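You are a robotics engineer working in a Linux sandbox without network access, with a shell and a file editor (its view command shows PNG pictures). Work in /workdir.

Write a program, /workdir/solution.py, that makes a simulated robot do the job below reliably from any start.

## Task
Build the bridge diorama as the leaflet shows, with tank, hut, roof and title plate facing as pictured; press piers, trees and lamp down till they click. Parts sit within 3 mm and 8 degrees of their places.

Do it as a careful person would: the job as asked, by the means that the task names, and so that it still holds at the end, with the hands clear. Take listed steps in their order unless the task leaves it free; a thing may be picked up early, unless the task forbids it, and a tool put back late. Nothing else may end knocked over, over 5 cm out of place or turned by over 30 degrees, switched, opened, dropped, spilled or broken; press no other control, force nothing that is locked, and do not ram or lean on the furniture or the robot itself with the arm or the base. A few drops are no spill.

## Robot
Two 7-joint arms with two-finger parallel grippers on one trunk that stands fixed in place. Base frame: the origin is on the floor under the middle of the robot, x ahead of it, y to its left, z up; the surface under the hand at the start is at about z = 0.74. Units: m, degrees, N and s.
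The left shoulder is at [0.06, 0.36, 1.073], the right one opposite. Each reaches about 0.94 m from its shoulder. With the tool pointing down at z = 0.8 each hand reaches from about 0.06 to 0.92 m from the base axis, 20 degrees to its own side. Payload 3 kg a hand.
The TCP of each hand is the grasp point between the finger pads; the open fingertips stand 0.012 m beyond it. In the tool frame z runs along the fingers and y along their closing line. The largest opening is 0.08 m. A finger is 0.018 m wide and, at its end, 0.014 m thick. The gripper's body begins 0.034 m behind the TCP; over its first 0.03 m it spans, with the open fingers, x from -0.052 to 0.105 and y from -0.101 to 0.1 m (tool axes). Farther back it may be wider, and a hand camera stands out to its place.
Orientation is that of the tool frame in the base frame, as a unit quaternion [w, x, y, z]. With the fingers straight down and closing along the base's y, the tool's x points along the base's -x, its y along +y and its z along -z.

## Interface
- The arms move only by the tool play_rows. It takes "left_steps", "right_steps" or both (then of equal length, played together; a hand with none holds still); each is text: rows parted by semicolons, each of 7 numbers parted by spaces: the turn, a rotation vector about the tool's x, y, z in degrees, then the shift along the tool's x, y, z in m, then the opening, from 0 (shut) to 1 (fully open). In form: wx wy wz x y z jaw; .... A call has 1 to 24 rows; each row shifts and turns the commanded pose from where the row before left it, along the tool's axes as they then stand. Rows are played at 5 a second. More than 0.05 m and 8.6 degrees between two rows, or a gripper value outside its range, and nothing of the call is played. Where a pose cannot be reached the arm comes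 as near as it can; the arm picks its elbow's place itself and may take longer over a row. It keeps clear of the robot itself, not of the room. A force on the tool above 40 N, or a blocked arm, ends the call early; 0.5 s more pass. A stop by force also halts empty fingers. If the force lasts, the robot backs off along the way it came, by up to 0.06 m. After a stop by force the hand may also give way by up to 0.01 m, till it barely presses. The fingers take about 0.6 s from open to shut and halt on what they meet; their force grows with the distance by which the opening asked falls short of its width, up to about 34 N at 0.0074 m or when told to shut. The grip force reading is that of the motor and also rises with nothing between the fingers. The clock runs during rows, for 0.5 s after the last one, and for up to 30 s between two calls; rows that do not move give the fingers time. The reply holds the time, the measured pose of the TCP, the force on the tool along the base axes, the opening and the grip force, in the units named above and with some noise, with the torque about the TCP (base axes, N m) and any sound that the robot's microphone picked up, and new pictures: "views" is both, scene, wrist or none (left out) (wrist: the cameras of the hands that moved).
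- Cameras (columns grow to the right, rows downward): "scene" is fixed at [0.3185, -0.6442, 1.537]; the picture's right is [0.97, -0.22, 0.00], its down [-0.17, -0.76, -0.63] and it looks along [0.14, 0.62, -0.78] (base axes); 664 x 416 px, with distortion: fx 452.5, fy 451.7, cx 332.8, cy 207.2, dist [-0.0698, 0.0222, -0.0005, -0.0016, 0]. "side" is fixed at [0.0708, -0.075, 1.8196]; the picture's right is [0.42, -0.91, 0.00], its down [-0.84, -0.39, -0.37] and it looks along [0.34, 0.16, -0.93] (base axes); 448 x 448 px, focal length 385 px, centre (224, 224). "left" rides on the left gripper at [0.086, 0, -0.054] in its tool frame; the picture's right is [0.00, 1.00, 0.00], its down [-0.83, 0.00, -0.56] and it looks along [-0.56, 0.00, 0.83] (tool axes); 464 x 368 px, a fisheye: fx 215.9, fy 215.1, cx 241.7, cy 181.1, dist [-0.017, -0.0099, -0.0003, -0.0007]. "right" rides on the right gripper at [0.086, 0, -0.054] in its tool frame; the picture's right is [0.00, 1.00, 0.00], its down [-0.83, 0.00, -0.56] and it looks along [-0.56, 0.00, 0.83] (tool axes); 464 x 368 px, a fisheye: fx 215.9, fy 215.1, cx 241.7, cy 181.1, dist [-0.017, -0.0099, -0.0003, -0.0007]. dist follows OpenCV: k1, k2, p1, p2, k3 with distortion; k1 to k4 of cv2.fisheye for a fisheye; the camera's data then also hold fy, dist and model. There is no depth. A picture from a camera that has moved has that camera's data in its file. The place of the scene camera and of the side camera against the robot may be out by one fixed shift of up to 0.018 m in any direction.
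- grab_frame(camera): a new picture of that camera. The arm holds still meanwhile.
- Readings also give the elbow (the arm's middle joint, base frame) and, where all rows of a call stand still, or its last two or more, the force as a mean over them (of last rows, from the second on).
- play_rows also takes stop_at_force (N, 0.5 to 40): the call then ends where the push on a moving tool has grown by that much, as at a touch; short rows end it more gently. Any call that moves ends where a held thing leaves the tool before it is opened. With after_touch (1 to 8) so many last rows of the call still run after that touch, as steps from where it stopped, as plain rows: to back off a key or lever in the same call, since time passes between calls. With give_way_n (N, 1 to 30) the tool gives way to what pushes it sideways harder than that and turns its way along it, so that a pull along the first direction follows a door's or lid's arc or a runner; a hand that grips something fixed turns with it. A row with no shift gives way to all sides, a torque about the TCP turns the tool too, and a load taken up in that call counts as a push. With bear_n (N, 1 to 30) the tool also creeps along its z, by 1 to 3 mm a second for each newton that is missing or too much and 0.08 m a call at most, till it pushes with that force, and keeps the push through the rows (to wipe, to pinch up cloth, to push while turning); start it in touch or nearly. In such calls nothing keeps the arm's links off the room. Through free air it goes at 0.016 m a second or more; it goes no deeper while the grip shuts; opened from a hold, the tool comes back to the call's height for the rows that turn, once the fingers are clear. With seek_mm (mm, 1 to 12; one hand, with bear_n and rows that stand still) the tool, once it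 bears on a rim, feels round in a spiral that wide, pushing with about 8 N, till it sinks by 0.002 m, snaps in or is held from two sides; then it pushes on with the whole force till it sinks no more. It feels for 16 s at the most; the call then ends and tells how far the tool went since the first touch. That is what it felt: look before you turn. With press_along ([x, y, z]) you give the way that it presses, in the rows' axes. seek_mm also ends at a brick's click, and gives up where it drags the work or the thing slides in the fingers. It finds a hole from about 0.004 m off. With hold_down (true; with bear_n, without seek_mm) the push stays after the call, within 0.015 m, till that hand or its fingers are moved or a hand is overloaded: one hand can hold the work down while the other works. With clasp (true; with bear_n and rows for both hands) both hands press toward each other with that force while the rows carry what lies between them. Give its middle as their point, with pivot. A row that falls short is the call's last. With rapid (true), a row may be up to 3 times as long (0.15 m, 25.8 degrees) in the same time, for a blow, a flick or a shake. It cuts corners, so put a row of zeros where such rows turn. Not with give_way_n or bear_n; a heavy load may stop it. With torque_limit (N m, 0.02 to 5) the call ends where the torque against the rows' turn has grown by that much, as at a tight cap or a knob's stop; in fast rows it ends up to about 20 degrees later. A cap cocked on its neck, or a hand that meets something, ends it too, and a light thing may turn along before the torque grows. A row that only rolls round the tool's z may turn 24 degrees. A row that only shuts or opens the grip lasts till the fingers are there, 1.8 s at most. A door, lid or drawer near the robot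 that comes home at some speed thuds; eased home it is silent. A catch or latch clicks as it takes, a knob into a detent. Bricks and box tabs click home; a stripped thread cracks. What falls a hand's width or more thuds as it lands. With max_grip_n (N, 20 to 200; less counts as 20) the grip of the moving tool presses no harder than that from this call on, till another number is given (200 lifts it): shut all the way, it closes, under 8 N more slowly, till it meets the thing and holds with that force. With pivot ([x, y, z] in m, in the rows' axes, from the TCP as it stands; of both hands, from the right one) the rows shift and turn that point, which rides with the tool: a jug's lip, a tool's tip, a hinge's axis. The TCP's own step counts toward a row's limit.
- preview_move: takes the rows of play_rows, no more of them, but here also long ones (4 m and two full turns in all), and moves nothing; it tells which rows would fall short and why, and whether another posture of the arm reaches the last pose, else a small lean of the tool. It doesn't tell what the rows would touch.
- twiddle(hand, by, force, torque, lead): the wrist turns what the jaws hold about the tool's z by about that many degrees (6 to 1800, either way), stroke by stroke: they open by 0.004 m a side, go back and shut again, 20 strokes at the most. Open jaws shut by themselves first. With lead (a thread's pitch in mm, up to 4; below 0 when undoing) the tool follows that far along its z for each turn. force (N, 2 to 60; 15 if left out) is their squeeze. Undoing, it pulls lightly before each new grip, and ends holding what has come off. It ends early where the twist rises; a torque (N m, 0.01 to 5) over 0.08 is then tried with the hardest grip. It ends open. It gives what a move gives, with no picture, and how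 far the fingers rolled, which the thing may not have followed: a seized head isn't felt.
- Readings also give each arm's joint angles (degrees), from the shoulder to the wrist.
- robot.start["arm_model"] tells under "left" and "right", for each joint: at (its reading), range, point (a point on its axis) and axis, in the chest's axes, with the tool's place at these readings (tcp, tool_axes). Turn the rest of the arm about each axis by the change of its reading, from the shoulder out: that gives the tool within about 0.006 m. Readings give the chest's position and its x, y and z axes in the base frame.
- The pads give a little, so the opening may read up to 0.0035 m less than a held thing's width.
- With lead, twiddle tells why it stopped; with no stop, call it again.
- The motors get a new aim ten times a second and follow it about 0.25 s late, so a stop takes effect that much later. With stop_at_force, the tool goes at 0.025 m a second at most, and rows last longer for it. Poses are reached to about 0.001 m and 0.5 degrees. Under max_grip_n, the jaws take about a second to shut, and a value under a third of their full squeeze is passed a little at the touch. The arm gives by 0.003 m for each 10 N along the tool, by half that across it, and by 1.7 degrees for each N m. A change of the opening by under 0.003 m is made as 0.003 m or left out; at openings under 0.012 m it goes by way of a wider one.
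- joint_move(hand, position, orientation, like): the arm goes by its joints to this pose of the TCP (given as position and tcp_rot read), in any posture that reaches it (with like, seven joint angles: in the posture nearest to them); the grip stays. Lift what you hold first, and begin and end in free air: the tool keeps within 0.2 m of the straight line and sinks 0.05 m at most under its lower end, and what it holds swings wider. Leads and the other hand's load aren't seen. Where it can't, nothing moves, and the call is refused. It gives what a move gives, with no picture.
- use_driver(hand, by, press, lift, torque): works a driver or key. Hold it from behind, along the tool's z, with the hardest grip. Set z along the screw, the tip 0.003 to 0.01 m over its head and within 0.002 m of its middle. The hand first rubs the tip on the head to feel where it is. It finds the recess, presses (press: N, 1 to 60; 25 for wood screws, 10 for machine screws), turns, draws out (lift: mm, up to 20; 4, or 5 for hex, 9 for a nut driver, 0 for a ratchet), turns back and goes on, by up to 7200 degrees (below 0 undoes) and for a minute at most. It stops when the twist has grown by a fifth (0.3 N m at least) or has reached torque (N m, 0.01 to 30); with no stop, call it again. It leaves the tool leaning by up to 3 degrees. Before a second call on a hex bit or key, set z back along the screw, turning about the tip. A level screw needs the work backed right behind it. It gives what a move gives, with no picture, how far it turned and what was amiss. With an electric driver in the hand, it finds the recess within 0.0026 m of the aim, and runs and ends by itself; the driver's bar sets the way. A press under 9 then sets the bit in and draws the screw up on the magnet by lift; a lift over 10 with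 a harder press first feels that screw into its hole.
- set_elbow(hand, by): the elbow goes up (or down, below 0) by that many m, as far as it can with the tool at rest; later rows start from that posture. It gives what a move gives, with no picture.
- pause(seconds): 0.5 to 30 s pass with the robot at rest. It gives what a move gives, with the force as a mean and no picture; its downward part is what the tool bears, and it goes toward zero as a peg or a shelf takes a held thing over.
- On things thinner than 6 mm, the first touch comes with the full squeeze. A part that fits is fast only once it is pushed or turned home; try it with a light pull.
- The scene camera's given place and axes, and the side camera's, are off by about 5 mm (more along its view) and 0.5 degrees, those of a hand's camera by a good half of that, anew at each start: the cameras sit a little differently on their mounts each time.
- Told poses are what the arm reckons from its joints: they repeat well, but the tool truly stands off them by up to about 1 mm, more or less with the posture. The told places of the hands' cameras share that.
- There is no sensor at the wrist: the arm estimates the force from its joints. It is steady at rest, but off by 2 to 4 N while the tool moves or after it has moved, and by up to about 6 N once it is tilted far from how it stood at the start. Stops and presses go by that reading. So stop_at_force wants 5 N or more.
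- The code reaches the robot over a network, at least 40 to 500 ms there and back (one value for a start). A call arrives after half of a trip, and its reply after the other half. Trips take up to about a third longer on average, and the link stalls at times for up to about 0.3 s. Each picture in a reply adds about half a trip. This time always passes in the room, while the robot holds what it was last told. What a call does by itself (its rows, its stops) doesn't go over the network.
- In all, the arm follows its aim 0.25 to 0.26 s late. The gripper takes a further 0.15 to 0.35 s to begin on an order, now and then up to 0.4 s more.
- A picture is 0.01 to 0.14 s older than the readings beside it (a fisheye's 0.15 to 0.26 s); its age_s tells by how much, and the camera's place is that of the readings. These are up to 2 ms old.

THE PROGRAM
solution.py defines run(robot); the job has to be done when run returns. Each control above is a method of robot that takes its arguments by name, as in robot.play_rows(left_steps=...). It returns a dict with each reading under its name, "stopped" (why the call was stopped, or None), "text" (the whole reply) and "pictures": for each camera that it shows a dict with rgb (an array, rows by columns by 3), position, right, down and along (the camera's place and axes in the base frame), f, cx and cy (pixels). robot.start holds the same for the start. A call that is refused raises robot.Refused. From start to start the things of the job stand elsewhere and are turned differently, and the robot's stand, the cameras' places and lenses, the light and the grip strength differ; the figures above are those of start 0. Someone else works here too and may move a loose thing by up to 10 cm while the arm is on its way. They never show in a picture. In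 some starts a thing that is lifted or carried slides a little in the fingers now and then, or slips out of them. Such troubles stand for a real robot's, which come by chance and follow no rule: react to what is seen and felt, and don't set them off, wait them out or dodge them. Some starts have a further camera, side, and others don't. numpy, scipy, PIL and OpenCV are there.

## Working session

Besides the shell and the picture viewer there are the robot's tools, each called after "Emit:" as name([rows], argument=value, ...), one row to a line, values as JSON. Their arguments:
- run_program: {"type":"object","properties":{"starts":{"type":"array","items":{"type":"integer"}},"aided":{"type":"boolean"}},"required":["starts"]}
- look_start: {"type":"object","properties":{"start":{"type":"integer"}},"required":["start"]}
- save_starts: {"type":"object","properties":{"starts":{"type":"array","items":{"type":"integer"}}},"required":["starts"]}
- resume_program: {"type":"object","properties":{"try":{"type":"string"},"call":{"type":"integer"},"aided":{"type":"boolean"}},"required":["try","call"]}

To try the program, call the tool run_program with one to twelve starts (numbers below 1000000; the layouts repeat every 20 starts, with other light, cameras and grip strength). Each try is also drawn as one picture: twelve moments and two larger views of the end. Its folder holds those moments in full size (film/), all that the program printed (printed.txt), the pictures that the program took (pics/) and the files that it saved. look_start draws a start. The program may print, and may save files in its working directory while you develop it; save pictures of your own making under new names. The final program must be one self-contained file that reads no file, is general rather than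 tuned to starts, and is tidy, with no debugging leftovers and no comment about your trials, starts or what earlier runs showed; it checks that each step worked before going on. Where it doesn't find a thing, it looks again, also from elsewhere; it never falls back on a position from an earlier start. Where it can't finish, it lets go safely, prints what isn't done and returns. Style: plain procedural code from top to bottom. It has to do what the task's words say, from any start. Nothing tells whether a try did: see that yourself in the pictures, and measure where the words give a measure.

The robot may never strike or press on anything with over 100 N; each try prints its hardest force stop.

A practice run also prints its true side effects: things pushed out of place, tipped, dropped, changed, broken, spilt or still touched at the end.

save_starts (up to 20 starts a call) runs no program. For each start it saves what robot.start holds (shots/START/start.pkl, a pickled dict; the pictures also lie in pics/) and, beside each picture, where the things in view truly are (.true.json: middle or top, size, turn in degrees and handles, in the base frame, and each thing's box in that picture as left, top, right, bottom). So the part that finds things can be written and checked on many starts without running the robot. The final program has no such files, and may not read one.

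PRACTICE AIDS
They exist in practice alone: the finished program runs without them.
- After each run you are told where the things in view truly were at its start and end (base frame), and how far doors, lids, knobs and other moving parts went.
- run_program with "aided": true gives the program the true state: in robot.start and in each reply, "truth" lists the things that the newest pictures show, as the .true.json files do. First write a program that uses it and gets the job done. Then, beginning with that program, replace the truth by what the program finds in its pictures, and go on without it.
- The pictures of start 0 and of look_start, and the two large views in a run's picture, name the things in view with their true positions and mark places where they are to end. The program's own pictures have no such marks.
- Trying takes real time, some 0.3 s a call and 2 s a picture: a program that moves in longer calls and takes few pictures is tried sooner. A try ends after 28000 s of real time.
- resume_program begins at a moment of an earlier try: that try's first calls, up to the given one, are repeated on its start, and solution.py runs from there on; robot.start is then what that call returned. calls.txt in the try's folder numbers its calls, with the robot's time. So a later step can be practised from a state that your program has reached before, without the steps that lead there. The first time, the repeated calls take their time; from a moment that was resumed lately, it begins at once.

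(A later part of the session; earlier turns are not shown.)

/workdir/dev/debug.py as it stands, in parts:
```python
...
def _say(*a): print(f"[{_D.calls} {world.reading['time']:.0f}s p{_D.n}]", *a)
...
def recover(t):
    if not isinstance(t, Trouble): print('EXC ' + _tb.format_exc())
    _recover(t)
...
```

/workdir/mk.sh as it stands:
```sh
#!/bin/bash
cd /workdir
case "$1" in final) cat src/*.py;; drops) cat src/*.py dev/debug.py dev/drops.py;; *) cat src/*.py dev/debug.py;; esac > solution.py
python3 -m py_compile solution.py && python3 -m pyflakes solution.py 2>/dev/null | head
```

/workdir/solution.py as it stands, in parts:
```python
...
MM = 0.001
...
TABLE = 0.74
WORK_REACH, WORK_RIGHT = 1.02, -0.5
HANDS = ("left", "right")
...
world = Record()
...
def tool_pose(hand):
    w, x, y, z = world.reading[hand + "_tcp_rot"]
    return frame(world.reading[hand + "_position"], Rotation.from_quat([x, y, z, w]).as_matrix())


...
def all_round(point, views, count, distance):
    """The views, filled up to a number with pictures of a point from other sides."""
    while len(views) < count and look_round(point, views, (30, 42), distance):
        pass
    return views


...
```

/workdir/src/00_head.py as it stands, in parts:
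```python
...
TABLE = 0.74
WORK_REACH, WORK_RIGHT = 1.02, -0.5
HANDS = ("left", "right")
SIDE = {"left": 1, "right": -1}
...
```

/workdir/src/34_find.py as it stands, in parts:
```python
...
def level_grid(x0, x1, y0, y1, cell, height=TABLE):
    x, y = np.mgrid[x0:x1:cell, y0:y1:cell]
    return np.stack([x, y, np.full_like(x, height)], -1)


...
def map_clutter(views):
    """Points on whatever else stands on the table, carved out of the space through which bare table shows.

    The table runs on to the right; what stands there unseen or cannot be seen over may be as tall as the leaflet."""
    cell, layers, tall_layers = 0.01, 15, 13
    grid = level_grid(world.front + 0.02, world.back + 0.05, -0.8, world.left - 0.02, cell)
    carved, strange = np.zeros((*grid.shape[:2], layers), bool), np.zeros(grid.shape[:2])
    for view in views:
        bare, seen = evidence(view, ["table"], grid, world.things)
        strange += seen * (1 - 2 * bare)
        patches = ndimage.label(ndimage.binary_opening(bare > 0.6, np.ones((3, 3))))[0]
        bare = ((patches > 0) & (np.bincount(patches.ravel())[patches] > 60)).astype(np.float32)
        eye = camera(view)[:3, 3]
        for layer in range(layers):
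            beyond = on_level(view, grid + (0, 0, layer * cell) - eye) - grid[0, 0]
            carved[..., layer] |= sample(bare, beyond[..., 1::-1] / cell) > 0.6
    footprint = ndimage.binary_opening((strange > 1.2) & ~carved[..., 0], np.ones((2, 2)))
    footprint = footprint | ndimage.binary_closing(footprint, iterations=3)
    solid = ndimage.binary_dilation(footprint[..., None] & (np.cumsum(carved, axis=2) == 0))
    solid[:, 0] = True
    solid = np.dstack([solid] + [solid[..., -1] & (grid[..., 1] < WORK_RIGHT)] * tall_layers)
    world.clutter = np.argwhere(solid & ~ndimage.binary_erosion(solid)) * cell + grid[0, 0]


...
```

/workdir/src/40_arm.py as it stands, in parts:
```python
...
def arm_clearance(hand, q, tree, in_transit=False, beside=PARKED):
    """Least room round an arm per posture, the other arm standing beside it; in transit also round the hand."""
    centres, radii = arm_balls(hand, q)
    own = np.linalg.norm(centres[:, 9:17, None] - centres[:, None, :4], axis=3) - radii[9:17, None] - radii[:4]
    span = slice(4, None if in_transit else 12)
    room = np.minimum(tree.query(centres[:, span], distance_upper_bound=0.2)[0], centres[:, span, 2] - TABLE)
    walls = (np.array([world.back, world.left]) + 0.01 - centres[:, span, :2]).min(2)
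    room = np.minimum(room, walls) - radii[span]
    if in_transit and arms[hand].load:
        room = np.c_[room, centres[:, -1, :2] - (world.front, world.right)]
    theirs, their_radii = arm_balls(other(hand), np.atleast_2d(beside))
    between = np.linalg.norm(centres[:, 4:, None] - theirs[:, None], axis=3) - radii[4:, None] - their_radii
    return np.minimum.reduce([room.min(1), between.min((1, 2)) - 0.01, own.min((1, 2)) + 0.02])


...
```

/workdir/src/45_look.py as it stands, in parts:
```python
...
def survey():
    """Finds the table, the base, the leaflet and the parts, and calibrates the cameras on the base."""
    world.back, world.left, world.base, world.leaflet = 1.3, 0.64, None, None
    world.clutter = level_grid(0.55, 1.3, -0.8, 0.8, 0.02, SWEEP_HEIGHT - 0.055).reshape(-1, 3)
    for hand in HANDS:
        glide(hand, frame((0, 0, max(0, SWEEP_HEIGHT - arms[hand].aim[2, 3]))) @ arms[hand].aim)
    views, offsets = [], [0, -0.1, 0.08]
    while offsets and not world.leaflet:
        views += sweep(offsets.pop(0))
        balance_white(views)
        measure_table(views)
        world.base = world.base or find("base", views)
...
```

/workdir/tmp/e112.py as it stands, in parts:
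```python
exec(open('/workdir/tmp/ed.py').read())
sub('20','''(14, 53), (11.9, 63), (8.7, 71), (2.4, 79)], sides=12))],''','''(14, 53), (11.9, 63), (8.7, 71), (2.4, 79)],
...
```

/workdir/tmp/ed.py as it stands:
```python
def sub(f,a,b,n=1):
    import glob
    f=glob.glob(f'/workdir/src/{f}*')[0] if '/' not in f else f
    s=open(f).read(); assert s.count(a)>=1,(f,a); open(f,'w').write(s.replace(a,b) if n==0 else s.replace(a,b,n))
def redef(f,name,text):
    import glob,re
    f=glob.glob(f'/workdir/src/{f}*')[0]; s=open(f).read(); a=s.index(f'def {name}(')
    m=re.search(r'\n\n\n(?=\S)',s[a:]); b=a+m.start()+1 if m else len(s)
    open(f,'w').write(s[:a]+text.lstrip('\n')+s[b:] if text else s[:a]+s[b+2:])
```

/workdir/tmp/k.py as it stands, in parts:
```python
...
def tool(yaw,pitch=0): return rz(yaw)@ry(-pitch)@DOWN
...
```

Emit:
run_program(starts=[113,116,96,97,98,99], aided=true)

```text
start 113: the program ran to its end; ended at 910 s after 562 calls; force stops 0; side effects: none; picture: runs/039_start113/film.png
truly, at the start (base frame, m): diorama base middle [0.448, 0.222, 0.765], turned -107.0 degrees; bridge truss middle [0.48, 0.522, 0.757], turned -93.0 degrees; bridge truss middle [0.526, 0.503, 0.757], turned -104.0 degrees; bridge deck middle [0.407, 0.523, 0.745], turned -94.0 degrees; guard hut middle [0.238, 0.186, 0.757], turned -180.0 degrees; hut roof middle [0.36, -0.072, 0.751], turned -41.0 degrees; title plate middle [0.393, -0.168, 0.749], turned 167.0 degrees; forest green model middle [0.446, -0.313, 0.757], turned 145.0 degrees; bridge pier middle [0.257, 0.348, 0.75], turned -43.0 degrees; model tree middle [0.242, -0.117, 0.753], turned -116.0 degrees; bridge pier middle [0.305, 0.465, 0.75], turned -23.0 degrees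; model tree middle [0.657, -0.12, 0.753], turned -159.0 degrees; model street lamp middle [0.488, -0.048, 0.748], turned -100.0 degrees; blue retail carton middle [0.806, -0.203, 0.815], turned -92.0 degrees; diorama leaflet middle [0.72, 0.247, 0.873], turned -89.0 degrees; blue retail carton middle [0.806, -0.2, 0.765], turned -88.0 degrees
truly, at the end (base frame, m): diorama base middle [0.448, 0.222, 0.765], turned -107.0 degrees; bridge truss middle [0.413, 0.232, 0.791], turned 73.0 degrees; bridge truss middle [0.482, 0.212, 0.791], turned 73.0 degrees; bridge deck middle [0.447, 0.222, 0.78], turned 73.0 degrees; guard hut middle [0.468, 0.091, 0.799], turned -106.0 degrees; hut roof middle [0.467, 0.09, 0.82], turned 74.0 degrees; title plate middle [0.379, 0.243, 0.763], turned -106.0 degrees; forest green model middle [0.445, 0.216, 0.798], turned -106.0 degrees; bridge pier middle [0.459, 0.26, 0.767], turned 74.0 degrees; model tree middle [0.425, 0.341, 0.822], turned -126.0 degrees; bridge pier middle [0.436, 0.184, 0.767], turned -106.0 degrees; model tree middle [0.538, 0.322, 0.822], turned 88.0 degrees; model street lamp middle [0.374, 0.137, 0.816], turned 14.0 degrees
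truly, parts that move: green gift box lid flap turns from 90 (shut) to 0 (open) degrees: 0 at the start, 0 to 0 on the way, 0 at the end; green gift box lid turns from 90 (shut) to 0 (open) degrees: 0 at the start, 0 to 0 on the way, 0 at the end; green gift box right lid wing turns from 90 (shut) to 0 (open) degrees: 0 at the start, 0 to 0 on the way, 0 at the end
Setback: the tank has slipped out of the fingers.
Setback: the truss has slipped out of the fingers.
The diorama is built.

start 116: the program ran to its end; ended at 811 s after 518 calls; force stops 0; side effects: none; picture: runs/039_start116/film.png
truly, at the start (base frame, m): diorama base middle [0.411, 0.1, 0.765], turned -90.0 degrees; bridge truss middle [0.583, 0.314, 0.757], turned -84.0 degrees; bridge truss middle [0.508, 0.445, 0.757], turned -110.0 degrees; bridge deck middle [0.384, 0.406, 0.745], turned 100.0 degrees; guard hut middle [0.573, -0.407, 0.757], turned -47.0 degrees; hut roof middle [0.504, -0.261, 0.751], turned -114.0 degrees; title plate middle [0.235, -0.261, 0.749], turned 114.0 degrees; forest green model middle [0.252, 0.05, 0.757], turned 81.0 degrees; bridge pier middle [0.258, 0.267, 0.75], turned 64.0 degrees; model tree middle [0.552, 0.051, 0.753], turned -128.0 degrees; bridge pier middle [0.277, 0.397, 0.75], turned -130.0 degrees; model tree middle [0.395, -0.312, 0.753], turned 146.0 degrees; model street lamp middle [0.47, -0.191, 0.748], turned -31.0 degrees; blue retail carton middle [0.806, -0.303, 0.815], turned -92.0 degrees; diorama leaflet middle [0.724, 0.098, 0.873], turned -90.0 degrees; blue retail carton middle [0.806, -0.3, 0.765], turned -88.0 degrees
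truly, at the end (base frame, m): diorama base middle [0.411, 0.1, 0.765], turned -90.0 degrees; bridge truss middle [0.447, 0.101, 0.791], turned 90.0 degrees; bridge truss middle [0.375, 0.1, 0.791], turned 90.0 degrees; bridge deck middle [0.411, 0.1, 0.78], turned 90.0 degrees; guard hut middle [0.468, -0.02, 0.799], turned -91.0 degrees; hut roof middle [0.468, -0.02, 0.82], turned -91.0 degrees; title plate middle [0.339, 0.101, 0.763], turned -90.0 degrees; forest green model middle [0.41, 0.093, 0.798], turned -90.0 degrees; bridge pier middle [0.411, 0.14, 0.767], turned 90.0 degrees; model tree middle [0.355, 0.208, 0.822], turned -70.0 degrees; bridge pier middle [0.411, 0.06, 0.767], turned -90.0 degrees; model tree middle [0.469, 0.222, 0.822], turned 30.0 degrees; model street lamp middle [0.365, -0.002, 0.816], turned 30.0 degrees
truly, parts that move: green gift box lid flap turns from 90 (shut) to 0 (open) degrees: 0 at the start, 0 to 0 on the way, 0 at the end
The diorama is built.

start 96: the program ran to its end; ended at 1035 s after 508 calls; force stops 0; side effects: none; picture: runs/039_start96/film.png
truly, at the start (base frame, m): diorama base middle [0.411, 0.1, 0.765], turned -90.0 degrees; bridge truss middle [0.583, 0.314, 0.757], turned -84.0 degrees; bridge truss middle [0.508, 0.445, 0.757], turned -110.0 degrees; bridge deck middle [0.384, 0.406, 0.745], turned 100.0 degrees; guard hut middle [0.573, -0.407, 0.757], turned -47.0 degrees; hut roof middle [0.504, -0.261, 0.751], turned -114.0 degrees; title plate middle [0.235, -0.261, 0.749], turned 114.0 degrees; forest green model middle [0.252, 0.05, 0.757], turned 81.0 degrees; bridge pier middle [0.258, 0.267, 0.75], turned 64.0 degrees; model tree middle [0.552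, 0.051, 0.753], turned -128.0 degrees; bridge pier middle [0.277, 0.397, 0.75], turned -130.0 degrees; model tree middle [0.395, -0.312, 0.753], turned 146.0 degrees; model street lamp middle [0.47, -0.191, 0.748], turned -31.0 degrees; blue retail carton middle [0.806, -0.303, 0.815], turned -92.0 degrees; blue retail carton middle [0.806, -0.3, 0.765], turned -88.0 degrees; diorama leaflet middle [0.724, 0.098, 0.873], turned -90.0 degrees
truly, at the end (base frame, m): diorama base middle [0.41, 0.1, 0.765], turned -90.0 degrees; bridge truss middle [0.446, 0.1, 0.791], turned 90.0 degrees; bridge truss middle [0.375, 0.099, 0.791], turned 90.0 degrees; bridge deck middle [0.411, 0.1, 0.78], turned 90.0 degrees; guard hut middle [0.468, -0.02, 0.799], turned -90.0 degrees; hut roof middle [0.468, -0.019, 0.82], turned -90.0 degrees; title plate middle [0.338, 0.099, 0.763], turned -90.0 degrees; forest green model middle [0.411, 0.093, 0.798], turned -90.0 degrees; bridge pier middle [0.41, 0.14, 0.767], turned -90.0 degrees; model tree middle [0.354, 0.208, 0.822], turned 43.0 degrees; bridge pier middle [0.411, 0.06, 0.767], turned -90.0 degrees; model tree middle [0.468, 0.222, 0.822], turned 30.0 degrees; model street lamp middle [0.365, -0.002, 0.816], turned 20.0 degrees
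truly, parts that move: green gift box lid flap turns from 90 (shut) to 0 (open) degrees: 0 at the start, 0 to 0 on the way, 0 at the end
The diorama is built.

start 97: the program ran to its end; ended at 926 s after 518 calls; force stops 0; side effects: none; picture: runs/039_start97/film.png
truly, at the start (base frame, m): diorama base middle [0.446, 0.19, 0.765], turned -85.0 degrees; bridge truss middle [0.546, 0.532, 0.757], turned -96.0 degrees; bridge truss middle [0.613, 0.451, 0.757], turned -89.0 degrees; bridge deck middle [0.471, 0.51, 0.745], turned 76.0 degrees; guard hut middle [0.396, -0.071, 0.757], turned -101.0 degrees; hut roof middle [0.29, -0.033, 0.751], turned -28.0 degrees; title plate middle [0.476, -0.276, 0.749], turned -109.0 degrees; forest green model middle [0.673, -0.213, 0.757], turned 2.0 degrees; bridge pier middle [0.357, 0.482, 0.75], turned -31.0 degrees; model tree middle [0.627, 0.034, 0.753], turned -79.0 degrees; bridge pier middle [0.286, 0.273, 0.75], turned -19.0 degrees; model tree middle [0.503, -0.118, 0.753], turned 140.0 degrees; model street lamp middle [0.291, 0.128, 0.748], turned -158.0 degrees; diorama leaflet middle [0.783, 0.22, 0.873], turned -85.0 degrees
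truly, at the end (base frame, m): diorama base middle [0.446, 0.19, 0.765], turned -85.0 degrees; bridge truss middle [0.41, 0.187, 0.791], turned 95.0 degrees; bridge truss middle [0.482, 0.194, 0.791], turned 95.0 degrees; bridge deck middle [0.447, 0.19, 0.78], turned -85.0 degrees; guard hut middle [0.515, 0.076, 0.799], turned -85.0 degrees; hut roof middle [0.515, 0.076, 0.82], turned 95.0 degrees; title plate middle [0.375, 0.183, 0.763], turned -85.0 degrees; forest green model middle [0.448, 0.183, 0.798], turned -85.0 degrees; bridge pier middle [0.45, 0.15, 0.767], turned -85.0 degrees; model tree middle [0.381, 0.293, 0.822], turned -8.0 degrees; bridge pier middle [0.443, 0.23, 0.767], turned 95.0 degrees; model tree middle [0.493, 0.317, 0.822], turned 65.0 degrees; model street lamp middle [0.41, 0.084, 0.816], turned -172.0 degrees
truly, parts that move: green gift box lid flap turns from 90 (shut) to 0 (open) degrees: 0 at the start, 0 to 0 on the way, 0 at the end; green gift box lid turns from 90 (shut) to 0 (open) degrees: 0 at the start, 0 to 0 on the way, 0 at the end; green gift box left lid wing turns from 90 (shut) to 0 (open) degrees: 0 at the start, 0 to 0 on the way, 0 at the end; green gift box right lid wing turns from 90 (shut) to 0 (open) degrees: 0 at the start, 0 to 0 on the way, 0 at the end
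The diorama is built.

start 98: the program ran to its end; ended at 905 s after 496 calls; force stops 0; side effects: none; picture: runs/039_start98/film.png
truly, at the start (base frame, m): diorama base middle [0.563, 0.103, 0.765], turned -86.0 degrees; bridge truss middle [0.584, 0.382, 0.757], turned -97.0 degrees; bridge truss middle [0.629, 0.409, 0.757], turned -91.0 degrees; bridge deck middle [0.401, 0.461, 0.745], turned -154.0 degrees; guard hut middle [0.474, -0.134, 0.757], turned -11.0 degrees; hut roof middle [0.406, 0.022, 0.751], turned -70.0 degrees; title plate middle [0.324, -0.312, 0.749], turned 92.0 degrees; forest green model middle [0.431, -0.235, 0.757], turned 180.0 degrees; bridge pier middle [0.38, 0.308, 0.75], turned -114.0 degrees; model tree middle [0.393, -0.146, 0.753], turned -95.0 degrees; bridge pier middle [0.37, 0.144, 0.75], turned -46.0 degrees; model tree middle [0.525, -0.335, 0.753], turned -95.0 degrees; model street lamp middle [0.606, -0.175, 0.748], turned -67.0 degrees; diorama leaflet middle [0.795, 0.143, 0.873], turned -91.0 degrees; blue retail carton middle [0.906, -0.303, 0.815], turned -92.0 degrees; yellow flock jar middle [0.886, 0.42, 0.776], turned -74.0 degrees
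truly, at the end (base frame, m): diorama base middle [0.564, 0.103, 0.765], turned -86.0 degrees; bridge truss middle [0.599, 0.105, 0.791], turned 94.0 degrees; bridge truss middle [0.528, 0.1, 0.791], turned 93.0 degrees; bridge deck middle [0.564, 0.102, 0.78], turned -87.0 degrees; guard hut middle [0.628, -0.014, 0.799], turned -86.0 degrees; hut roof middle [0.629, -0.014, 0.82], turned 94.0 degrees; title plate middle [0.492, 0.098, 0.763], turned -87.0 degrees; forest green model middle [0.565, 0.095, 0.798], turned -86.0 degrees; bridge pier middle [0.566, 0.063, 0.767], turned 94.0 degrees; model tree middle [0.501, 0.207, 0.822], turned 123.0 degrees; bridge pier middle [0.561, 0.142, 0.767], turned -86.0 degrees; model tree middle [0.614, 0.228, 0.822], turned 64.0 degrees; model street lamp middle [0.524, -0.002, 0.816], turned -26.0 degrees
truly, parts that move: green gift box lid flap turns from 90 (shut) to 0 (open) degrees: 0 at the start, 0 to 0 on the way, 0 at the end
The diorama is built.

start 99: the program ran to its end; ended at 1044 s after 514 calls; force stops 0; side effects: none; picture: runs/039_start99/film.png
truly, at the start (base frame, m): diorama base middle [0.645, 0.088, 0.765], turned -91.0 degrees; bridge truss middle [0.69, 0.395, 0.757], turned -94.0 degrees; bridge truss middle [0.743, 0.412, 0.757], turned -100.0 degrees; bridge deck middle [0.556, 0.341, 0.745], turned 165.0 degrees; guard hut middle [0.505, 0.048, 0.757], turned 22.0 degrees; hut roof middle [0.863, -0.35, 0.751], turned 178.0 degrees; title plate middle [0.447, 0.129, 0.749], turned 53.0 degrees; forest green model middle [0.507, -0.368, 0.757], turned -146.0 degrees; bridge pier middle [0.553, 0.511, 0.75], turned -145.0 degrees; model tree middle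 [0.447, -0.086, 0.753], turned -116.0 degrees; bridge pier middle [0.462, 0.224, 0.75], turned -136.0 degrees; model tree middle [0.683, -0.151, 0.753], turned -132.0 degrees; model street lamp middle [0.649, -0.393, 0.748], turned 29.0 degrees
truly, at the end (base frame, m): diorama base middle [0.645, 0.087, 0.765], turned -91.0 degrees; bridge truss middle [0.681, 0.087, 0.791], turned 89.0 degrees; bridge truss middle [0.609, 0.088, 0.791], turned -90.0 degrees; bridge deck middle [0.646, 0.087, 0.78], turned 89.0 degrees; guard hut middle [0.701, -0.033, 0.799], turned -91.0 degrees; hut roof middle [0.701, -0.033, 0.82], turned 89.0 degrees; title plate middle [0.573, 0.089, 0.763], turned -91.0 degrees; forest green model middle [0.646, 0.081, 0.798], turned -90.0 degrees; bridge pier middle [0.645, 0.047, 0.767], turned 89.0 degrees; model tree middle [0.591, 0.196, 0.822], turned 119.0 degrees; bridge pier middle [0.646, 0.127, 0.767], turned -91.0 degrees; model tree middle [0.705, 0.209, 0.822], turned 132.0 degrees; model street lamp middle [0.598, -0.014, 0.816], turned -31.0 degrees
truly, parts that move: green gift box lid flap turns from 90 (shut) to 0 (open) degrees: 0 at the start, 0 to 0 on the way, 0 at the end; green gift box left lid wing turns from 90 (shut) to 0 (open) degrees: 0 at the start, 0 to 0 on the way, 0 at the end; green gift box lid turns from 90 (shut) to 0 (open) degrees: 0 at the start, 0 to 0 on the way, 0 at the end; green gift box right lid wing turns from 90 (shut) to 0 (open) degrees: 0 at the start, 0 to 0 on the way, 0 at the end
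The diorama is built.
```

```bash
cd /workdir; cat > dev/roam.py <<'E'

# practice harness: look poses all over the table
def snapshot(hand):
    return Record(hand=hand, tool=tool_pose(hand))
_real_snapshot = None
def _roam(fitted):
    global snapshot
    snapshot = lambda hand: Record(hand=hand, tool=tool_pose(hand))
    R = np.random.default_rng(int(_tm.time()) % 1000)
    pts = [(x, y) for x in np.linspace(world.front + 0.01, world.back - 0.04, 4) for y in (-0.74, -0.6, -0.45, world.left - 0.05)]
    pts += [(world.back - 0.08, y) for y in (-0.3, 0.45)] + [(world.front + 0.01, y) for y in (-0.3, 0, 0.3)]
    for i in R.permutation(len(pts)):
        p = np.r_[pts[i] + R.normal(0, 0.015, 2), TABLE + 0.01]
        if np.linalg.norm(p[:2]) > WORK_REACH: continue
        try:
            v = all_round(p, [], 4, 0.24); v += all_round(p, [], 3 - len(v), 0.33)
            _say('ROAM', p[:2] / MM, len(v), [(x.hand[0], x.tool[:3, 3] / MM) for x in v])
        except Trouble as t:
            _say('ROAM TROUBLE', p[:2] / MM, {h: tool_pose(h)[:3, 3] / MM for h in HANDS}); recover(t)
build = _roam
E
sed -i '3,5d' dev/roam.py; head -5 dev/roam.py; cat src/*.py dev/debug.py dev/roam.py > solution.py; python3 -m py_compile solution.py
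```

```text
# practice harness: look poses all over the table
def _roam(fitted):
    global snapshot
    snapshot = lambda hand: Record(hand=hand, tool=tool_pose(hand))
```

Emit:
run_program(starts=[13,1,14,17], aided=true)

```text
start 13: the program ran to its end; ended at 313 s after 152 calls; force stops 0; side effects: none; picture: runs/040_start13/film.png
truly, at the start (base frame, m): diorama base middle [0.448, 0.222, 0.765], turned -107.0 degrees; bridge truss middle [0.48, 0.522, 0.757], turned -93.0 degrees; bridge truss middle [0.526, 0.503, 0.757], turned -104.0 degrees; bridge deck middle [0.407, 0.523, 0.745], turned -94.0 degrees; guard hut middle [0.238, 0.186, 0.757], turned -180.0 degrees; hut roof middle [0.36, -0.072, 0.751], turned -41.0 degrees; title plate middle [0.393, -0.168, 0.749], turned 167.0 degrees; forest green model middle [0.446, -0.313, 0.757], turned 145.0 degrees; bridge pier middle [0.257, 0.348, 0.75], turned -43.0 degrees; model tree middle [0.242, -0.117, 0.753], turned -116.0 degrees; bridge pier middle [0.305, 0.465, 0.75], turned -23.0 degrees; model tree middle [0.657, -0.12, 0.753], turned -159.0 degrees; model street lamp middle [0.488, -0.048, 0.748], turned -100.0 degrees; blue retail carton middle [0.806, -0.203, 0.815], turned -92.0 degrees; blue retail carton middle [0.806, -0.2, 0.765], turned -88.0 degrees; diorama leaflet middle [0.72, 0.247, 0.873], turned -89.0 degrees
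truly, at the end (base frame, m): diorama base middle [0.448, 0.222, 0.765], turned -107.0 degrees; bridge truss middle [0.48, 0.522, 0.757], turned -93.0 degrees; bridge truss middle [0.526, 0.503, 0.757], turned -104.0 degrees; bridge deck middle [0.407, 0.523, 0.745], turned -94.0 degrees; guard hut middle [0.238, 0.186, 0.757], turned -180.0 degrees; hut roof middle [0.36, -0.072, 0.751], turned -41.0 degrees; title plate middle [0.393, -0.168, 0.749], turned 167.0 degrees; forest green model middle [0.446, -0.313, 0.757], turned 145.0 degrees; bridge pier middle [0.257, 0.348, 0.75], turned -43.0 degrees; model tree middle [0.242, -0.117, 0.753], turned -116.0 degrees; bridge pier middle [0.305, 0.465, 0.75], turned -23.0 degrees; model tree middle [0.657, -0.12, 0.753], turned -159.0 degrees; model street lamp middle [0.488, -0.048, 0.748], turned -100.0 degrees
truly, parts that move: green gift box lid flap turns from 90 (shut) to 0 (open) degrees: 0 at the start, 0 to 0 on the way, 0 at the end; green gift box lid turns from 90 (shut) to 0 (open) degrees: 0 at the start, 0 to 0 on the way, 0 at the end; green gift box right lid wing turns from 90 (shut) to 0 (open) degrees: 0 at the start, 0 to 0 on the way, 0 at the end
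Not done: pier, pier, deck, tank, truss, truss, plate, hut, roof, lamp, tree, tree

start 1: the program ran to its end; ended at 346 s after 159 calls; force stops 0; side effects: none; picture: runs/040_start1/film.png
truly, at the start (base frame, m): diorama base middle [0.578, 0.083, 0.765], turned 8.0 degrees; bridge truss middle [0.672, 0.353, 0.757], turned -71.0 degrees; bridge truss middle [0.793, 0.326, 0.757], turned -76.0 degrees; bridge deck middle [0.596, 0.31, 0.745], turned -93.0 degrees; guard hut middle [0.535, -0.438, 0.757], turned 139.0 degrees; hut roof middle [0.488, -0.189, 0.751], turned -168.0 degrees; title plate middle [0.518, -0.354, 0.749], turned 80.0 degrees; forest green model middle [0.856, -0.367, 0.757], turned -130.0 degrees; bridge pier middle [0.49, 0.4, 0.75], turned 165.0 degrees; model tree middle [0.571, -0.106, 0.753], turned -166.0 degrees; bridge pier middle [0.503, 0.253, 0.75], turned -84.0 degrees; model tree middle [0.738, -0.247, 0.753], turned 111.0 degrees; model street lamp middle [0.442, -0.362, 0.748], turned 139.0 degrees; diorama leaflet middle [0.918, -0.014, 0.873], turned -88.0 degrees
truly, at the end (base frame, m): diorama base middle [0.578, 0.083, 0.765], turned 8.0 degrees; bridge truss middle [0.672, 0.353, 0.757], turned -71.0 degrees; bridge truss middle [0.793, 0.326, 0.757], turned -76.0 degrees; bridge deck middle [0.596, 0.31, 0.745], turned -93.0 degrees; guard hut middle [0.535, -0.438, 0.757], turned 139.0 degrees; hut roof middle [0.488, -0.189, 0.751], turned -168.0 degrees; title plate middle [0.518, -0.354, 0.749], turned 80.0 degrees; forest green model middle [0.856, -0.367, 0.757], turned -130.0 degrees; bridge pier middle [0.49, 0.4, 0.75], turned 165.0 degrees; model tree middle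 [0.571, -0.106, 0.753], turned -166.0 degrees; bridge pier middle [0.503, 0.253, 0.75], turned -84.0 degrees; model tree middle [0.738, -0.247, 0.753], turned 111.0 degrees; model street lamp middle [0.442, -0.362, 0.748], turned 139.0 degrees
truly, parts that move: green gift box lid flap turns from 90 (shut) to 0 (open) degrees: 0 at the start, 0 to 0 on the way, 0 at the end; green gift box lid turns from 90 (shut) to 0 (open) degrees: 0 at the start, 0 to 0 on the way, 0 at the end; green gift box left lid wing turns from 90 (shut) to 0 (open) degrees: 0 at the start, 0 to 0 on the way, 0 at the end; green gift box right lid wing turns from 90 (shut) to 0 (open) degrees: 0 at the start, 0 to 0 on the way, 0 at the end
Not done: pier, pier, deck, tank, truss, truss, plate, hut, roof, lamp, tree, tree

start 14: the program ran to its end; ended at 387 s after 177 calls; force stops 0; side effects: none; picture: runs/040_start14/film.png
truly, at the start (base frame, m): diorama base middle [0.486, 0.006, 0.765], turned -89.0 degrees; bridge truss middle [0.53, 0.339, 0.757], turned -102.0 degrees; bridge truss middle [0.606, 0.328, 0.757], turned -80.0 degrees; bridge deck middle [0.445, 0.322, 0.745], turned -77.0 degrees; guard hut middle [0.321, 0.023, 0.757], turned -179.0 degrees; hut roof middle [0.484, -0.234, 0.751], turned 125.0 degrees; title plate middle [0.329, -0.196, 0.749], turned 120.0 degrees; forest green model middle [0.363, -0.468, 0.757], turned -22.0 degrees; bridge pier middle [0.343, 0.421, 0.75], turned 144.0 degrees; model tree middle [0.632, -0.425, 0.753], turned -91.0 degrees; bridge pier middle [0.323, 0.207, 0.75], turned -80.0 degrees; model tree middle [0.32, -0.299, 0.753], turned 4.0 degrees; model street lamp middle [0.489, -0.319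, 0.748], turned 121.0 degrees; diorama leaflet middle [0.781, 0.046, 0.873], turned -80.0 degrees; yellow flock jar middle [0.836, 0.32, 0.776], turned -74.0 degrees; brown flock jar middle [0.848, 0.395, 0.776], turned -88.0 degrees
truly, at the end (base frame, m): diorama base middle [0.486, 0.006, 0.765], turned -89.0 degrees; bridge truss middle [0.53, 0.339, 0.757], turned -102.0 degrees; bridge truss middle [0.606, 0.328, 0.757], turned -80.0 degrees; bridge deck middle [0.445, 0.322, 0.745], turned -77.0 degrees; guard hut middle [0.321, 0.023, 0.757], turned -179.0 degrees; hut roof middle [0.484, -0.234, 0.751], turned 125.0 degrees; title plate middle [0.329, -0.196, 0.749], turned 120.0 degrees; forest green model middle [0.363, -0.468, 0.757], turned -22.0 degrees; bridge pier middle [0.343, 0.421, 0.75], turned 144.0 degrees; model tree middle [0.632, -0.425, 0.753], turned -91.0 degrees; bridge pier middle [0.323, 0.207, 0.75], turned -80.0 degrees; model tree middle [0.32, -0.299, 0.753], turned 4.0 degrees; model street lamp middle [0.489, -0.319, 0.748], turned 121.0 degrees
truly, parts that move: green gift box lid flap turns from 90 (shut) to 0 (open) degrees: 0 at the start, 0 to 0 on the way, 0 at the end; green gift box lid turns from 90 (shut) to 0 (open) degrees: 0 at the start, 0 to 0 on the way, 0 at the end; green gift box left lid wing turns from 90 (shut) to 0 (open) degrees: 0 at the start, 0 to 0 on the way, 0 at the end
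Not done: pier, pier, deck, tank, truss, truss, plate, hut, roof, lamp, tree, tree

start 17: the program ran to its end; ended at 329 s after 157 calls; force stops 0; side effects: none; picture: runs/040_start17/film.png
truly, at the start (base frame, m): diorama base middle [0.446, 0.19, 0.765], turned -85.0 degrees; bridge truss middle [0.546, 0.532, 0.757], turned -96.0 degrees; bridge truss middle [0.613, 0.451, 0.757], turned -89.0 degrees; bridge deck middle [0.471, 0.509, 0.745], turned 76.0 degrees; guard hut middle [0.396, -0.071, 0.757], turned -101.0 degrees; hut roof middle [0.29, -0.033, 0.751], turned -28.0 degrees; title plate middle [0.476, -0.276, 0.749], turned -109.0 degrees; forest green model middle [0.673, -0.213, 0.757], turned 2.0 degrees; bridge pier middle [0.357, 0.482, 0.75], turned -31.0 degrees; model tree middle [0.627, 0.034, 0.753], turned -79.0 degrees; bridge pier middle [0.286, 0.273, 0.75], turned -19.0 degrees; model tree middle [0.503, -0.118, 0.753], turned 140.0 degrees; model street lamp middle [0.291, 0.128, 0.748], turned -158.0 degrees; diorama leaflet middle [0.783, 0.22, 0.873], turned -85.0 degrees; blue retail carton middle [0.856, -0.203, 0.815], turned -92.0 degrees
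truly, at the end (base frame, m): diorama base middle [0.446, 0.19, 0.765], turned -85.0 degrees; bridge truss middle [0.546, 0.532, 0.757], turned -96.0 degrees; bridge truss middle [0.613, 0.451, 0.757], turned -89.0 degrees; bridge deck middle [0.471, 0.509, 0.745], turned 76.0 degrees; guard hut middle [0.396, -0.071, 0.757], turned -101.0 degrees; hut roof middle [0.29, -0.033, 0.751], turned -28.0 degrees; title plate middle [0.476, -0.276, 0.749], turned -109.0 degrees; forest green model middle [0.673, -0.213, 0.757], turned 2.0 degrees; bridge pier middle [0.357, 0.482, 0.75], turned -31.0 degrees; model tree middle [0.627, 0.034, 0.753], turned -79.0 degrees; bridge pier middle [0.286, 0.273, 0.75], turned -19.0 degrees; model tree middle [0.503, -0.118, 0.753], turned 140.0 degrees; model street lamp middle [0.291, 0.128, 0.748], turned -158.0 degrees
truly, parts that move: green gift box lid flap turns from 90 (shut) to 0 (open) degrees: 0 at the start, 0 to 0 on the way, 0 at the end; green gift box lid turns from 90 (shut) to 0 (open) degrees: 0 at the start, 0 to 0 on the way, 0 at the end; green gift box left lid wing turns from 90 (shut) to 0 (open) degrees: 0 at the start, 0 to 0 on the way, 0 at the end; green gift box right lid wing turns from 90 (shut) to 0 (open) degrees: 0 at the start, 0 to 0 on the way, 0 at the end; green gift box back wall turns from 90 (shut) to 0 (open) degrees: -0 at the start, -0 to -0 on the way, -0 at the end; green gift box front wall turns from 90 (shut) to 0 (open) degrees: -0 at the start, -0 to -0 on the way, -0 at the end; green gift box right back ear turns from 90 (shut) to 0 (open) degrees: 0 at the start, 0 to 0 on the way, 0 at the end; green gift box wall top turns from 90 (shut) to 0 (open) degrees: -0 at the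 start, -0 to -0 on the way, -0 at the end
Not done: pier, pier, deck, tank, truss, truss, plate, hut, roof, lamp, tree, tree
```

```bash
cd /workdir; for s in 13 1 14 17; do echo == $s; grep -v "calibrated\|survey" runs/040_start$s/log.txt | sed 's/array//g; s/  */ /g' | cut -c1-190; done; cat runs/039_start*/log.txt | grep -i "stopped\|CLOSE\|REFUSED\|EXC\|sag [1-9]" | cut -c1-200
```

```text
== 13
[73 126s p20] ROAM [ 404.2 -747. ] 1 [('r', ([ 383.2, -880.4, 944.7]))]
[81 144s p20] ROAM [182.1 -13.8] 4 [('r', ([243.7, 10.9, 899.6])), ('r', ([168.9, 50.6, 899.2])), ('r', ([234.8, -54. , 899.3])), ('r', ([177.1, -60.6, 890.5]))]
[84 151s p20] ROAM [ 226.4 -430.9] 1 [('r', ([ 344. , -385.9, 966.9]))]
[87 158s p20] ROAM [410.1 797.4] 2 [('l', ([400. , 721.7, 875.4])), ('l', ([389.8, 663.6, 944.1]))]
[94 173s p20] ROAM [ 183.8 -765.3] 3 [('r', ([ 129.4, -814.9, 877.1])), ('r', ([ 152.4, -755.7, 909.2])), ('r', ([ 105.8, -767.4, 987.8]))]
[96 178s p20] ROAM [ 589.5 -738.2] 1 [('r', ([ 568.6, -871.8, 944.4]))]
[104 196s p20] ROAM [ 404.3 -450.4] 3 [('r', ([ 465.1, -426. , 899.1])), ('l', ([ 390.7, -386. , 899.6])), ('l', ([ 380. , -326.6, 966.5]))]
[110 213s p20] ROAM [196.9 333.2] 3 [('r', ([248.3, 293.1, 898.6])), ('r', ([294.9, 254.5, 966.1])), ('l', ([291.7, 416.1, 966.3]))]
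[113 221s p20] ROAM [ 823.3 -300.5] 2 [('r', ([ 706. , -345.7, 967.2])), ('r', ([ 750.8, -243. , 967.8]))]
[120 236s p20] ROAM [186. 753.9] 3 [('l', ([164.5, 711.8, 890.4])), ('l', ([245.5, 707.3, 877.1])), ('l', ([291.9, 668.3, 944.2]))]
[125 247s p20] ROAM [ 199.9 -303.4] 3 [('l', ([ 209. , -238.7, 899.1])), ('l', ([ 265.4, -300.7, 899.7])), ('l', ([ 317.4, -258.1, 966.4]))]
[131 261s p20] ROAM [610.3 779.2] 3 [('l', ([562.4, 734.8, 899.3])), ('l', ([649.7, 714.8, 877.4])), ('l', ([680.3, 662.9, 944.3]))]
[135 272s p20] ROAM [ 648.5 -606.7] 2 [('r', ([ 586.6, -558.8, 988. ])), ('r', ([ 659.8, -529.1, 988. ]))]
[135 272s p20] ROAM [797. 459.8] 0 []
[141 285s p20] ROAM [ 199.4 -599.4] 2 [('r', ([ 150.5, -643.1, 899.1])), ('r', ([ 104.6, -682.1, 967. ]))]
[144 295s p20] ROAM [ 847.2 -444.8] 2 [('r', ([ 774. , -475.2, 988.9])), ('r', ([ 785.5, -396.7, 987.6]))]
[145 298s p20] ROAM [ 420.7 -588.3] 1 [('r', ([ 442. , -454.6, 944.4]))]
[151 310s p20] ROAM [ 606.5 -449.3] 3 [('r', ([ 598.4, -416.7, 909.9])), ('r', ([ 558.7, -451.8, 890.5])), ('r', ([ 644.4, -477.8, 890. ]))]
Not done: pier, pier, deck, tank, truss, truss, plate, hut, roof, lamp, tree, tree
[152 313s p20] END cpu 69
== 1
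[82 157s p20] ROAM [ 611. -592.9] 4 [('r', ([ 550.4, -570.1, 903.2])), ('r', ([ 576.3, -621.9, 893.2])), ('r', ([ 619.7, -549.2, 893.3])), ('r', ([ 675.5, -593.3, 903.1]))]
[87 170s p20] ROAM [ 574. -443.6] 4 [('r', ([ 638.7, -444.4, 903.4])), ('r', ([ 584.4, -507.7, 903.6])), ('r', ([ 513.3, -464.9, 903.7])), ('r', ([ 552.6, -404.5, 893.6]))]
[93 183s p20] ROAM [ 587.1 -751.9] 2 [('r', ([ 564.3, -620.6, 947.2])), ('r', ([ 564.1, -883. , 947.7]))]
[99 198s p20] ROAM [ 804.5 -595.7] 4 [('r', ([ 826.5, -634.9, 892.4])), ('r', ([ 780.6, -615.8, 914.1])), ('r', ([ 748.5, -548.3, 881.8])), ('r', ([ 827. , -557.9, 893. ]))]
[104 208s p20] ROAM [399.9 590. ] 3 [('l', ([405.1, 559.6, 913.3])), ('l', ([444.7, 512. , 971.1])), ('l', ([354.8, 513. , 971.3]))]
[112 228s p20] ROAM [ 403.4 -443.3] 4 [('l', ([ 393.7, -379.3, 903. ])), ('r', ([ 361.8, -427.7, 893.3])), ('r', ([ 369.5, -471.5, 893.4])), ('r', ([ 415.6, -515.5, 881.3]))]
[117 241s p20] ROAM [ 394.3 -603.5] 4 [('r', ([ 389.2, -633.8, 912.9])), ('r', ([ 428. , -632.6, 893.7])), ('r', ([ 349.3, -603.4, 893.9])), ('r', ([ 386.7, -560.1, 893.3]))]
[122 252s p20] ROAM [822.7 599.1] 2 [('l', ([790. , 543.1, 903.3])), ('l', ([755.3, 483.3, 947.9]))]
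[127 267s p20] ROAM [ 403.5 -304.6] 4 [('l', ([ 373.5, -247.4, 903.5])), ('l', ([ 359.1, -303.4, 893. ])), ('l', ([ 460.9, -258. , 880.9])), ('l', ([ 437.8, -333.7, 893.8]))]
[133 282s p20] ROAM [627. 605.3] 3 [('l', ([589.8, 542.5, 881.4])), ('l', ([663.1, 541.7, 880.9])), ('l', ([649.8, 473.4, 947.7]))]
[139 296s p20] ROAM [386.4 316.1] 4 [('l', ([380.5, 285.2, 913.2])), ('l', ([344.3, 300.9, 893.5])), ('l', ([436.3, 357.3, 903.3])), ('l', ([447.1, 293.4, 903.2]))]
[145 312s p20] ROAM [ 382. -752.1] 3 [('r', ([ 369.4, -680.3, 880.7])), ('r', ([ 353.4, -741.5, 913.5])), ('r', ([ 332. , -793.4, 903.5]))]
[153 331s p20] ROAM [375.8 2.5] 4 [('r', ([430.4, -44.7, 880.2])), ('r', ([417.4, 17.7, 893.7])), ('r', ([386.8, 65.8, 903. ])), ('r', ([359.3, -23.9, 913.7]))]
[157 342s p20] ROAM [ 821.7 -430.2] 4 [('r', ([ 758.2, -428. , 903.4])), ('r', ([ 799.1, -468.3, 893.5])), ('r', ([ 843.5, -468.9, 893.7])), ('r', ([ 866.1, -430.6, 893.1]))]
Not done: pier, pier, deck, tank, truss, truss, plate, hut, roof, lamp, tree, tree
[159 346s p20] END cpu 67
== 14
[76 146s p20] ROAM [ 667.7 -567.7] 4 [('r', ([ 609.1, -547.8, 902.3])), ('r', ([ 659.9, -525.6, 891.1])), ('r', ([ 700.4, -539.5, 890.3])), ('r', ([ 647.2, -605.5, 890.6]))]
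[81 158s p20] ROAM [ 462.8 -471.5] 4 [('r', ([ 458.4, -500.5, 911.5])), ('r', ([ 503.1, -485.6, 890.8])), ('r', ([ 422.5, -487.4, 890.8])), ('r', ([ 429.6, -444.7, 890.8]))]
[85 168s p20] ROAM [237.5 318.3] 3 [('r', ([249.5, 256.8, 902.1])), ('r', ([308.8, 319. , 878.4])), ('r', ([362.2, 273.7, 945.1]))]
[92 187s p20] ROAM [ 257.3 -282.8] 3 [('r', ([ 314.8, -260.9, 901. ])), ('l', ([ 305.8, -321.3, 901.8])), ('l', ([ 245.8, -221.4, 900.9]))]
[99 205s p20] ROAM [ 245.9 -767.8] 3 [('r', ([ 180.4, -792. , 878.5])), ('r', ([ 190.8, -722.6, 878.3])), ('r', ([ 175.6, -743.5, 989.2]))]
[106 220s p20] ROAM [849.9 459.8] 3 [('l', ([788.1, 458.5, 901.2])), ('l', ([813.4, 520.9, 878.2])), ('l', ([792.7, 506.4, 988.9]))]
[116 244s p20] ROAM [ 446.3 -740.7] 3 [('r', ([ 379.3, -627.1, 945.2])), ('r', ([ 512.1, -625.9, 944.9])), ('r', ([ 425.8, -861.6, 968.4]))]
[123 261s p20] ROAM [238.7 -36.6] 4 [('r', ([301.4, -36.1, 901.3])), ('r', ([249.3, 25.2, 901.6])), ('r', ([261.3, -73.5, 890.8])), ('r', ([218.1, -73.9, 890.6]))]
[126 268s p20] ROAM [ 661.9 -734. ] 3 [('r', ([ 649.2, -665.2, 878.9])), ('r', ([ 638.5, -605. , 945.6])), ('r', ([ 719. , -685.4, 989.4]))]
[133 283s p20] ROAM [687.2 575.9] 3 [('l', ([633.1, 529.7, 878. ])), ('l', ([723.2, 514.6, 877.8])), ('l', ([710.8, 445.7, 945.7]))]
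[141 301s p20] ROAM [ 686.9 -473.7] 4 [('r', ([ 628.6, -453.5, 901.5])), ('r', ([ 679.1, -430.9, 890.8])), ('r', ([ 666.1, -511.3, 890.6])), ('r', ([ 716.1, -473.1, 910.9]))]
[150 324s p20] ROAM [ 246.9 -448.1] 3 [('r', ([ 305.6, -468.8, 901.5])), ('r', ([ 255.2, -491. , 890.3])), ('r', ([ 341.4, -525.9, 968.5]))]
[157 340s p20] ROAM [ 466.6 -578.3] 4 [('r', ([ 488.9, -596.8, 911.2])), ('r', ([ 445.1, -597.5, 910.6])), ('r', ([ 438.6, -568.7, 911.1])), ('r', ([ 458.3, -535.5, 890.2]))]
[164 358s p20] ROAM [ 260.3 -587.9] 3 [('r', ([ 249.9, -649.2, 901.4])), ('r', ([ 319. , -608.7, 901.4])), ('r', ([ 317.1, -635. , 989.3]))]
[167 364s p20] ROAM [477.6 591.6] 2 [('l', ([465.7, 521.3, 878.1])), ('l', ([455.5, 461.8, 944.7]))]
[168 366s p20] ROAM [249.2 587.4] 1 [('l', ([350.3, 503.2, 945.5]))]
[171 374s p20] ROAM [ 891.5 -447.3] 1 [('r', ([ 769. , -447.3, 968.5]))]
[176 384s p20] ROAM [ 830.9 -294.4] 3 [('r', ([ 772.5, -318. , 901.3])), ('r', ([ 797.3, -267.5, 890.8])), ('r', ([ 762.9, -238.7, 969. ]))]
Not done: pier, pier, deck, tank, truss, truss, plate, hut, roof, lamp, tree, tree
[177 387s p20] END cpu 72
== 17
[73 134s p20] ROAM [ 666.1 -567.7] 2 [('r', ([ 676.7, -496.5, 876. ])), ('r', ([ 686.5, -437.4, 943.9]))]
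[79 148s p20] ROAM [ 459.5 -471.5] 3 [('r', ([ 462.9, -442.7, 909.5])), ('r', ([ 470.7, -398.3, 987.1])), ('r', ([ 581. , -469.8, 966.2]))]
[82 155s p20] ROAM [232.5 318.3] 3 [('r', ([293.1, 320.4, 899.2])), ('r', ([264.2, 265.7, 900.2])), ('r', ([294.5, 213.5, 966.4]))]
[88 172s p20] ROAM [ 252.3 -282.8] 3 [('r', ([ 309.1, -260.2, 899.4])), ('l', ([ 240.1, -222.6, 899.8])), ('l', ([ 301.2, -321.8, 900.4]))]
[96 191s p20] ROAM [ 240.9 -767.8] 3 [('r', ([ 174. , -794.7, 877.3])), ('r', ([ 185.2, -723. , 876.3])), ('r', ([ 170.6, -744.3, 986.8]))]
[100 200s p20] ROAM [849.9 459.8] 2 [('l', ([783. , 573.1, 943.8])), ('l', ([728.4, 457.9, 967.3]))]
[104 208s p20] ROAM [ 442.9 -740.7] 1 [('r', ([ 423.2, -861.8, 966.1]))]
[111 225s p20] ROAM [233.7 -36.6] 4 [('r', ([295.9, -35. , 899.8])), ('r', ([243.3, 24.9, 899.9])), ('r', ([257.3, -73.8, 888.8])), ('r', ([213.2, -75.1, 888.6]))]
[114 233s p20] ROAM [ 660.3 -734. ] 1 [('r', ([ 640. , -853.6, 967.8]))]
[124 256s p20] ROAM [ 685.2 -473.7] 3 [('r', ([ 642.7, -461.8, 888.5])), ('r', ([ 676.7, -431. , 888.4])), ('r', ([ 742.6, -451.6, 900. ]))]
[130 272s p20] ROAM [ 241.9 -448.1] 2 [('r', ([ 282.4, -431.6, 888.9])), ('r', ([ 355.8, -404.8, 966.5]))]
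[135 283s p20] ROAM [ 463.2 -578.3] 1 [('r', ([ 439. , -448.9, 943.3]))]
[141 296s p20] ROAM [ 255.3 -587.9] 2 [('r', ([ 208.8, -629.1, 899. ])), ('r', ([ 162.6, -667.2, 966.5]))]
[146 305s p20] ROAM [474.3 796.6] 3 [('l', ([445.1, 743.2, 899.4])), ('l', ([511.9, 735.9, 876.9])), ('l', ([542.6, 683.1, 942.7]))]
[149 311s p20] ROAM [244.2 792.4] 3 [('l', ([281.1, 731. , 876.9])), ('l', ([312. , 679.3, 943.7])), ('l', ([202.1, 714.8, 966.9]))]
[153 321s p20] ROAM [ 891.5 -447.3] 2 [('r', ([ 835.9, -496.2, 987.4])), ('r', ([ 766.5, -403. , 943. ]))]
[156 326s p20] ROAM [ 830.9 -294.4] 3 [('r', ([ 759.4, -296.1, 876.6])), ('r', ([ 757. , -296.5, 986.7])), ('r', ([ 784.7, -218.2, 966.2]))]
Not done: pier, pier, deck, tank, truss, truss, plate, hut, roof, lamp, tree, tree
[157 329s p20] END cpu 72
[69 93s p20] PLAN pier cpu 5.1: lay l 3.0 w26.000000001200682 tilt22 at [266.9 338.5] gcost 2.1 sag 58 > l 0.3 w26.000000001200682 tilt22 at [455.7 663.5]
[213 348s p39]    play_rows stopped: stopped in row 4 (right hand): the held thing left the tool; the commanded pose is now the measured one heard: None
[281 451s p52]    play_rows stopped: stopped in row 4 (left hand): the held thing left the tool; the commanded pose is now the measured one heard: None
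[69 86s p20] PLAN pier cpu 3.5: lay r 1.3 w20.000000000156298 tilt0 at [263.  279.1] gcost 1.1 sag 12 > r 0.4 w20.000000000156298 tilt0 at [ 355.5 -128.7]
[69 118s p20] PLAN pier cpu 3.6: lay r 1.4 w20.00000000072601 tilt0 at [263.4 278.8] gcost 0.6 sag 12 > r 1.0 w20.00000000072601 tilt0 at [ 360.7 -133.5]
[69 98s p20] PLAN pier cpu 3.8: lay r 1.9 w26.000000000168363 tilt22 at [298.7 269.2] gcost 0.9 sag 10 > r 0.3 w26.000000000168363 tilt22 at [ 400.7 -163.5]
[335 594s p61] PLAN lamp cpu 6.4: lay r 0.4 w4.450675988295405 tilt0 at [283.4 161.7] gcost 0.7 sag 7 > r 0.2 w4.450675988295405 tilt0 at [369.6 -36. ]
[71 111s p20] PLAN pier cpu 4.2: lay l 0.3 w20.00000000308568 tilt0 at [378.9 134.6] gcost 0.6 sag 12 > l 0.1 w20.00000000308568 tilt0 at [529. 520.]
```

```bash
cd /workdir; python3 - <<'E'
exec(open('/workdir/tmp/ed.py').read())
sub('00','WORK_REACH, WORK_RIGHT = 1.02, -0.5\n','''WORK_REACH = 1.02
# The table runs on to the right: the work keeps left of the first y, and the arms left of the second.
WORK_RIGHT, ARMS_RIGHT = -0.5, -0.8
''')
sub('34','''    The table runs on to the right; what stands there unseen or cannot be seen over may be as tall as the leaflet."""''','''    What stands to the right of the work and cannot be seen over may be as tall as the leaflet."""''')
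sub('34','world.back + 0.05, -0.8, world.left','world.back + 0.05, ARMS_RIGHT, world.left')
sub('34','    solid[:, 0] = True\n','')
sub('40','''    room = np.minimum(room, walls) - radii[span]''','''    room = np.minimum.reduce([room, walls, centres[:, span, 1] - ARMS_RIGHT]) - radii[span]''')
sub('45','level_grid(0.55, 1.3, -0.8, 0.8, 0.02','level_grid(0.55, 1.3, ARMS_RIGHT, 0.8, 0.02')
E
./mk.sh drops; awk 'length>120' src/*
```

```text
(no output)
```

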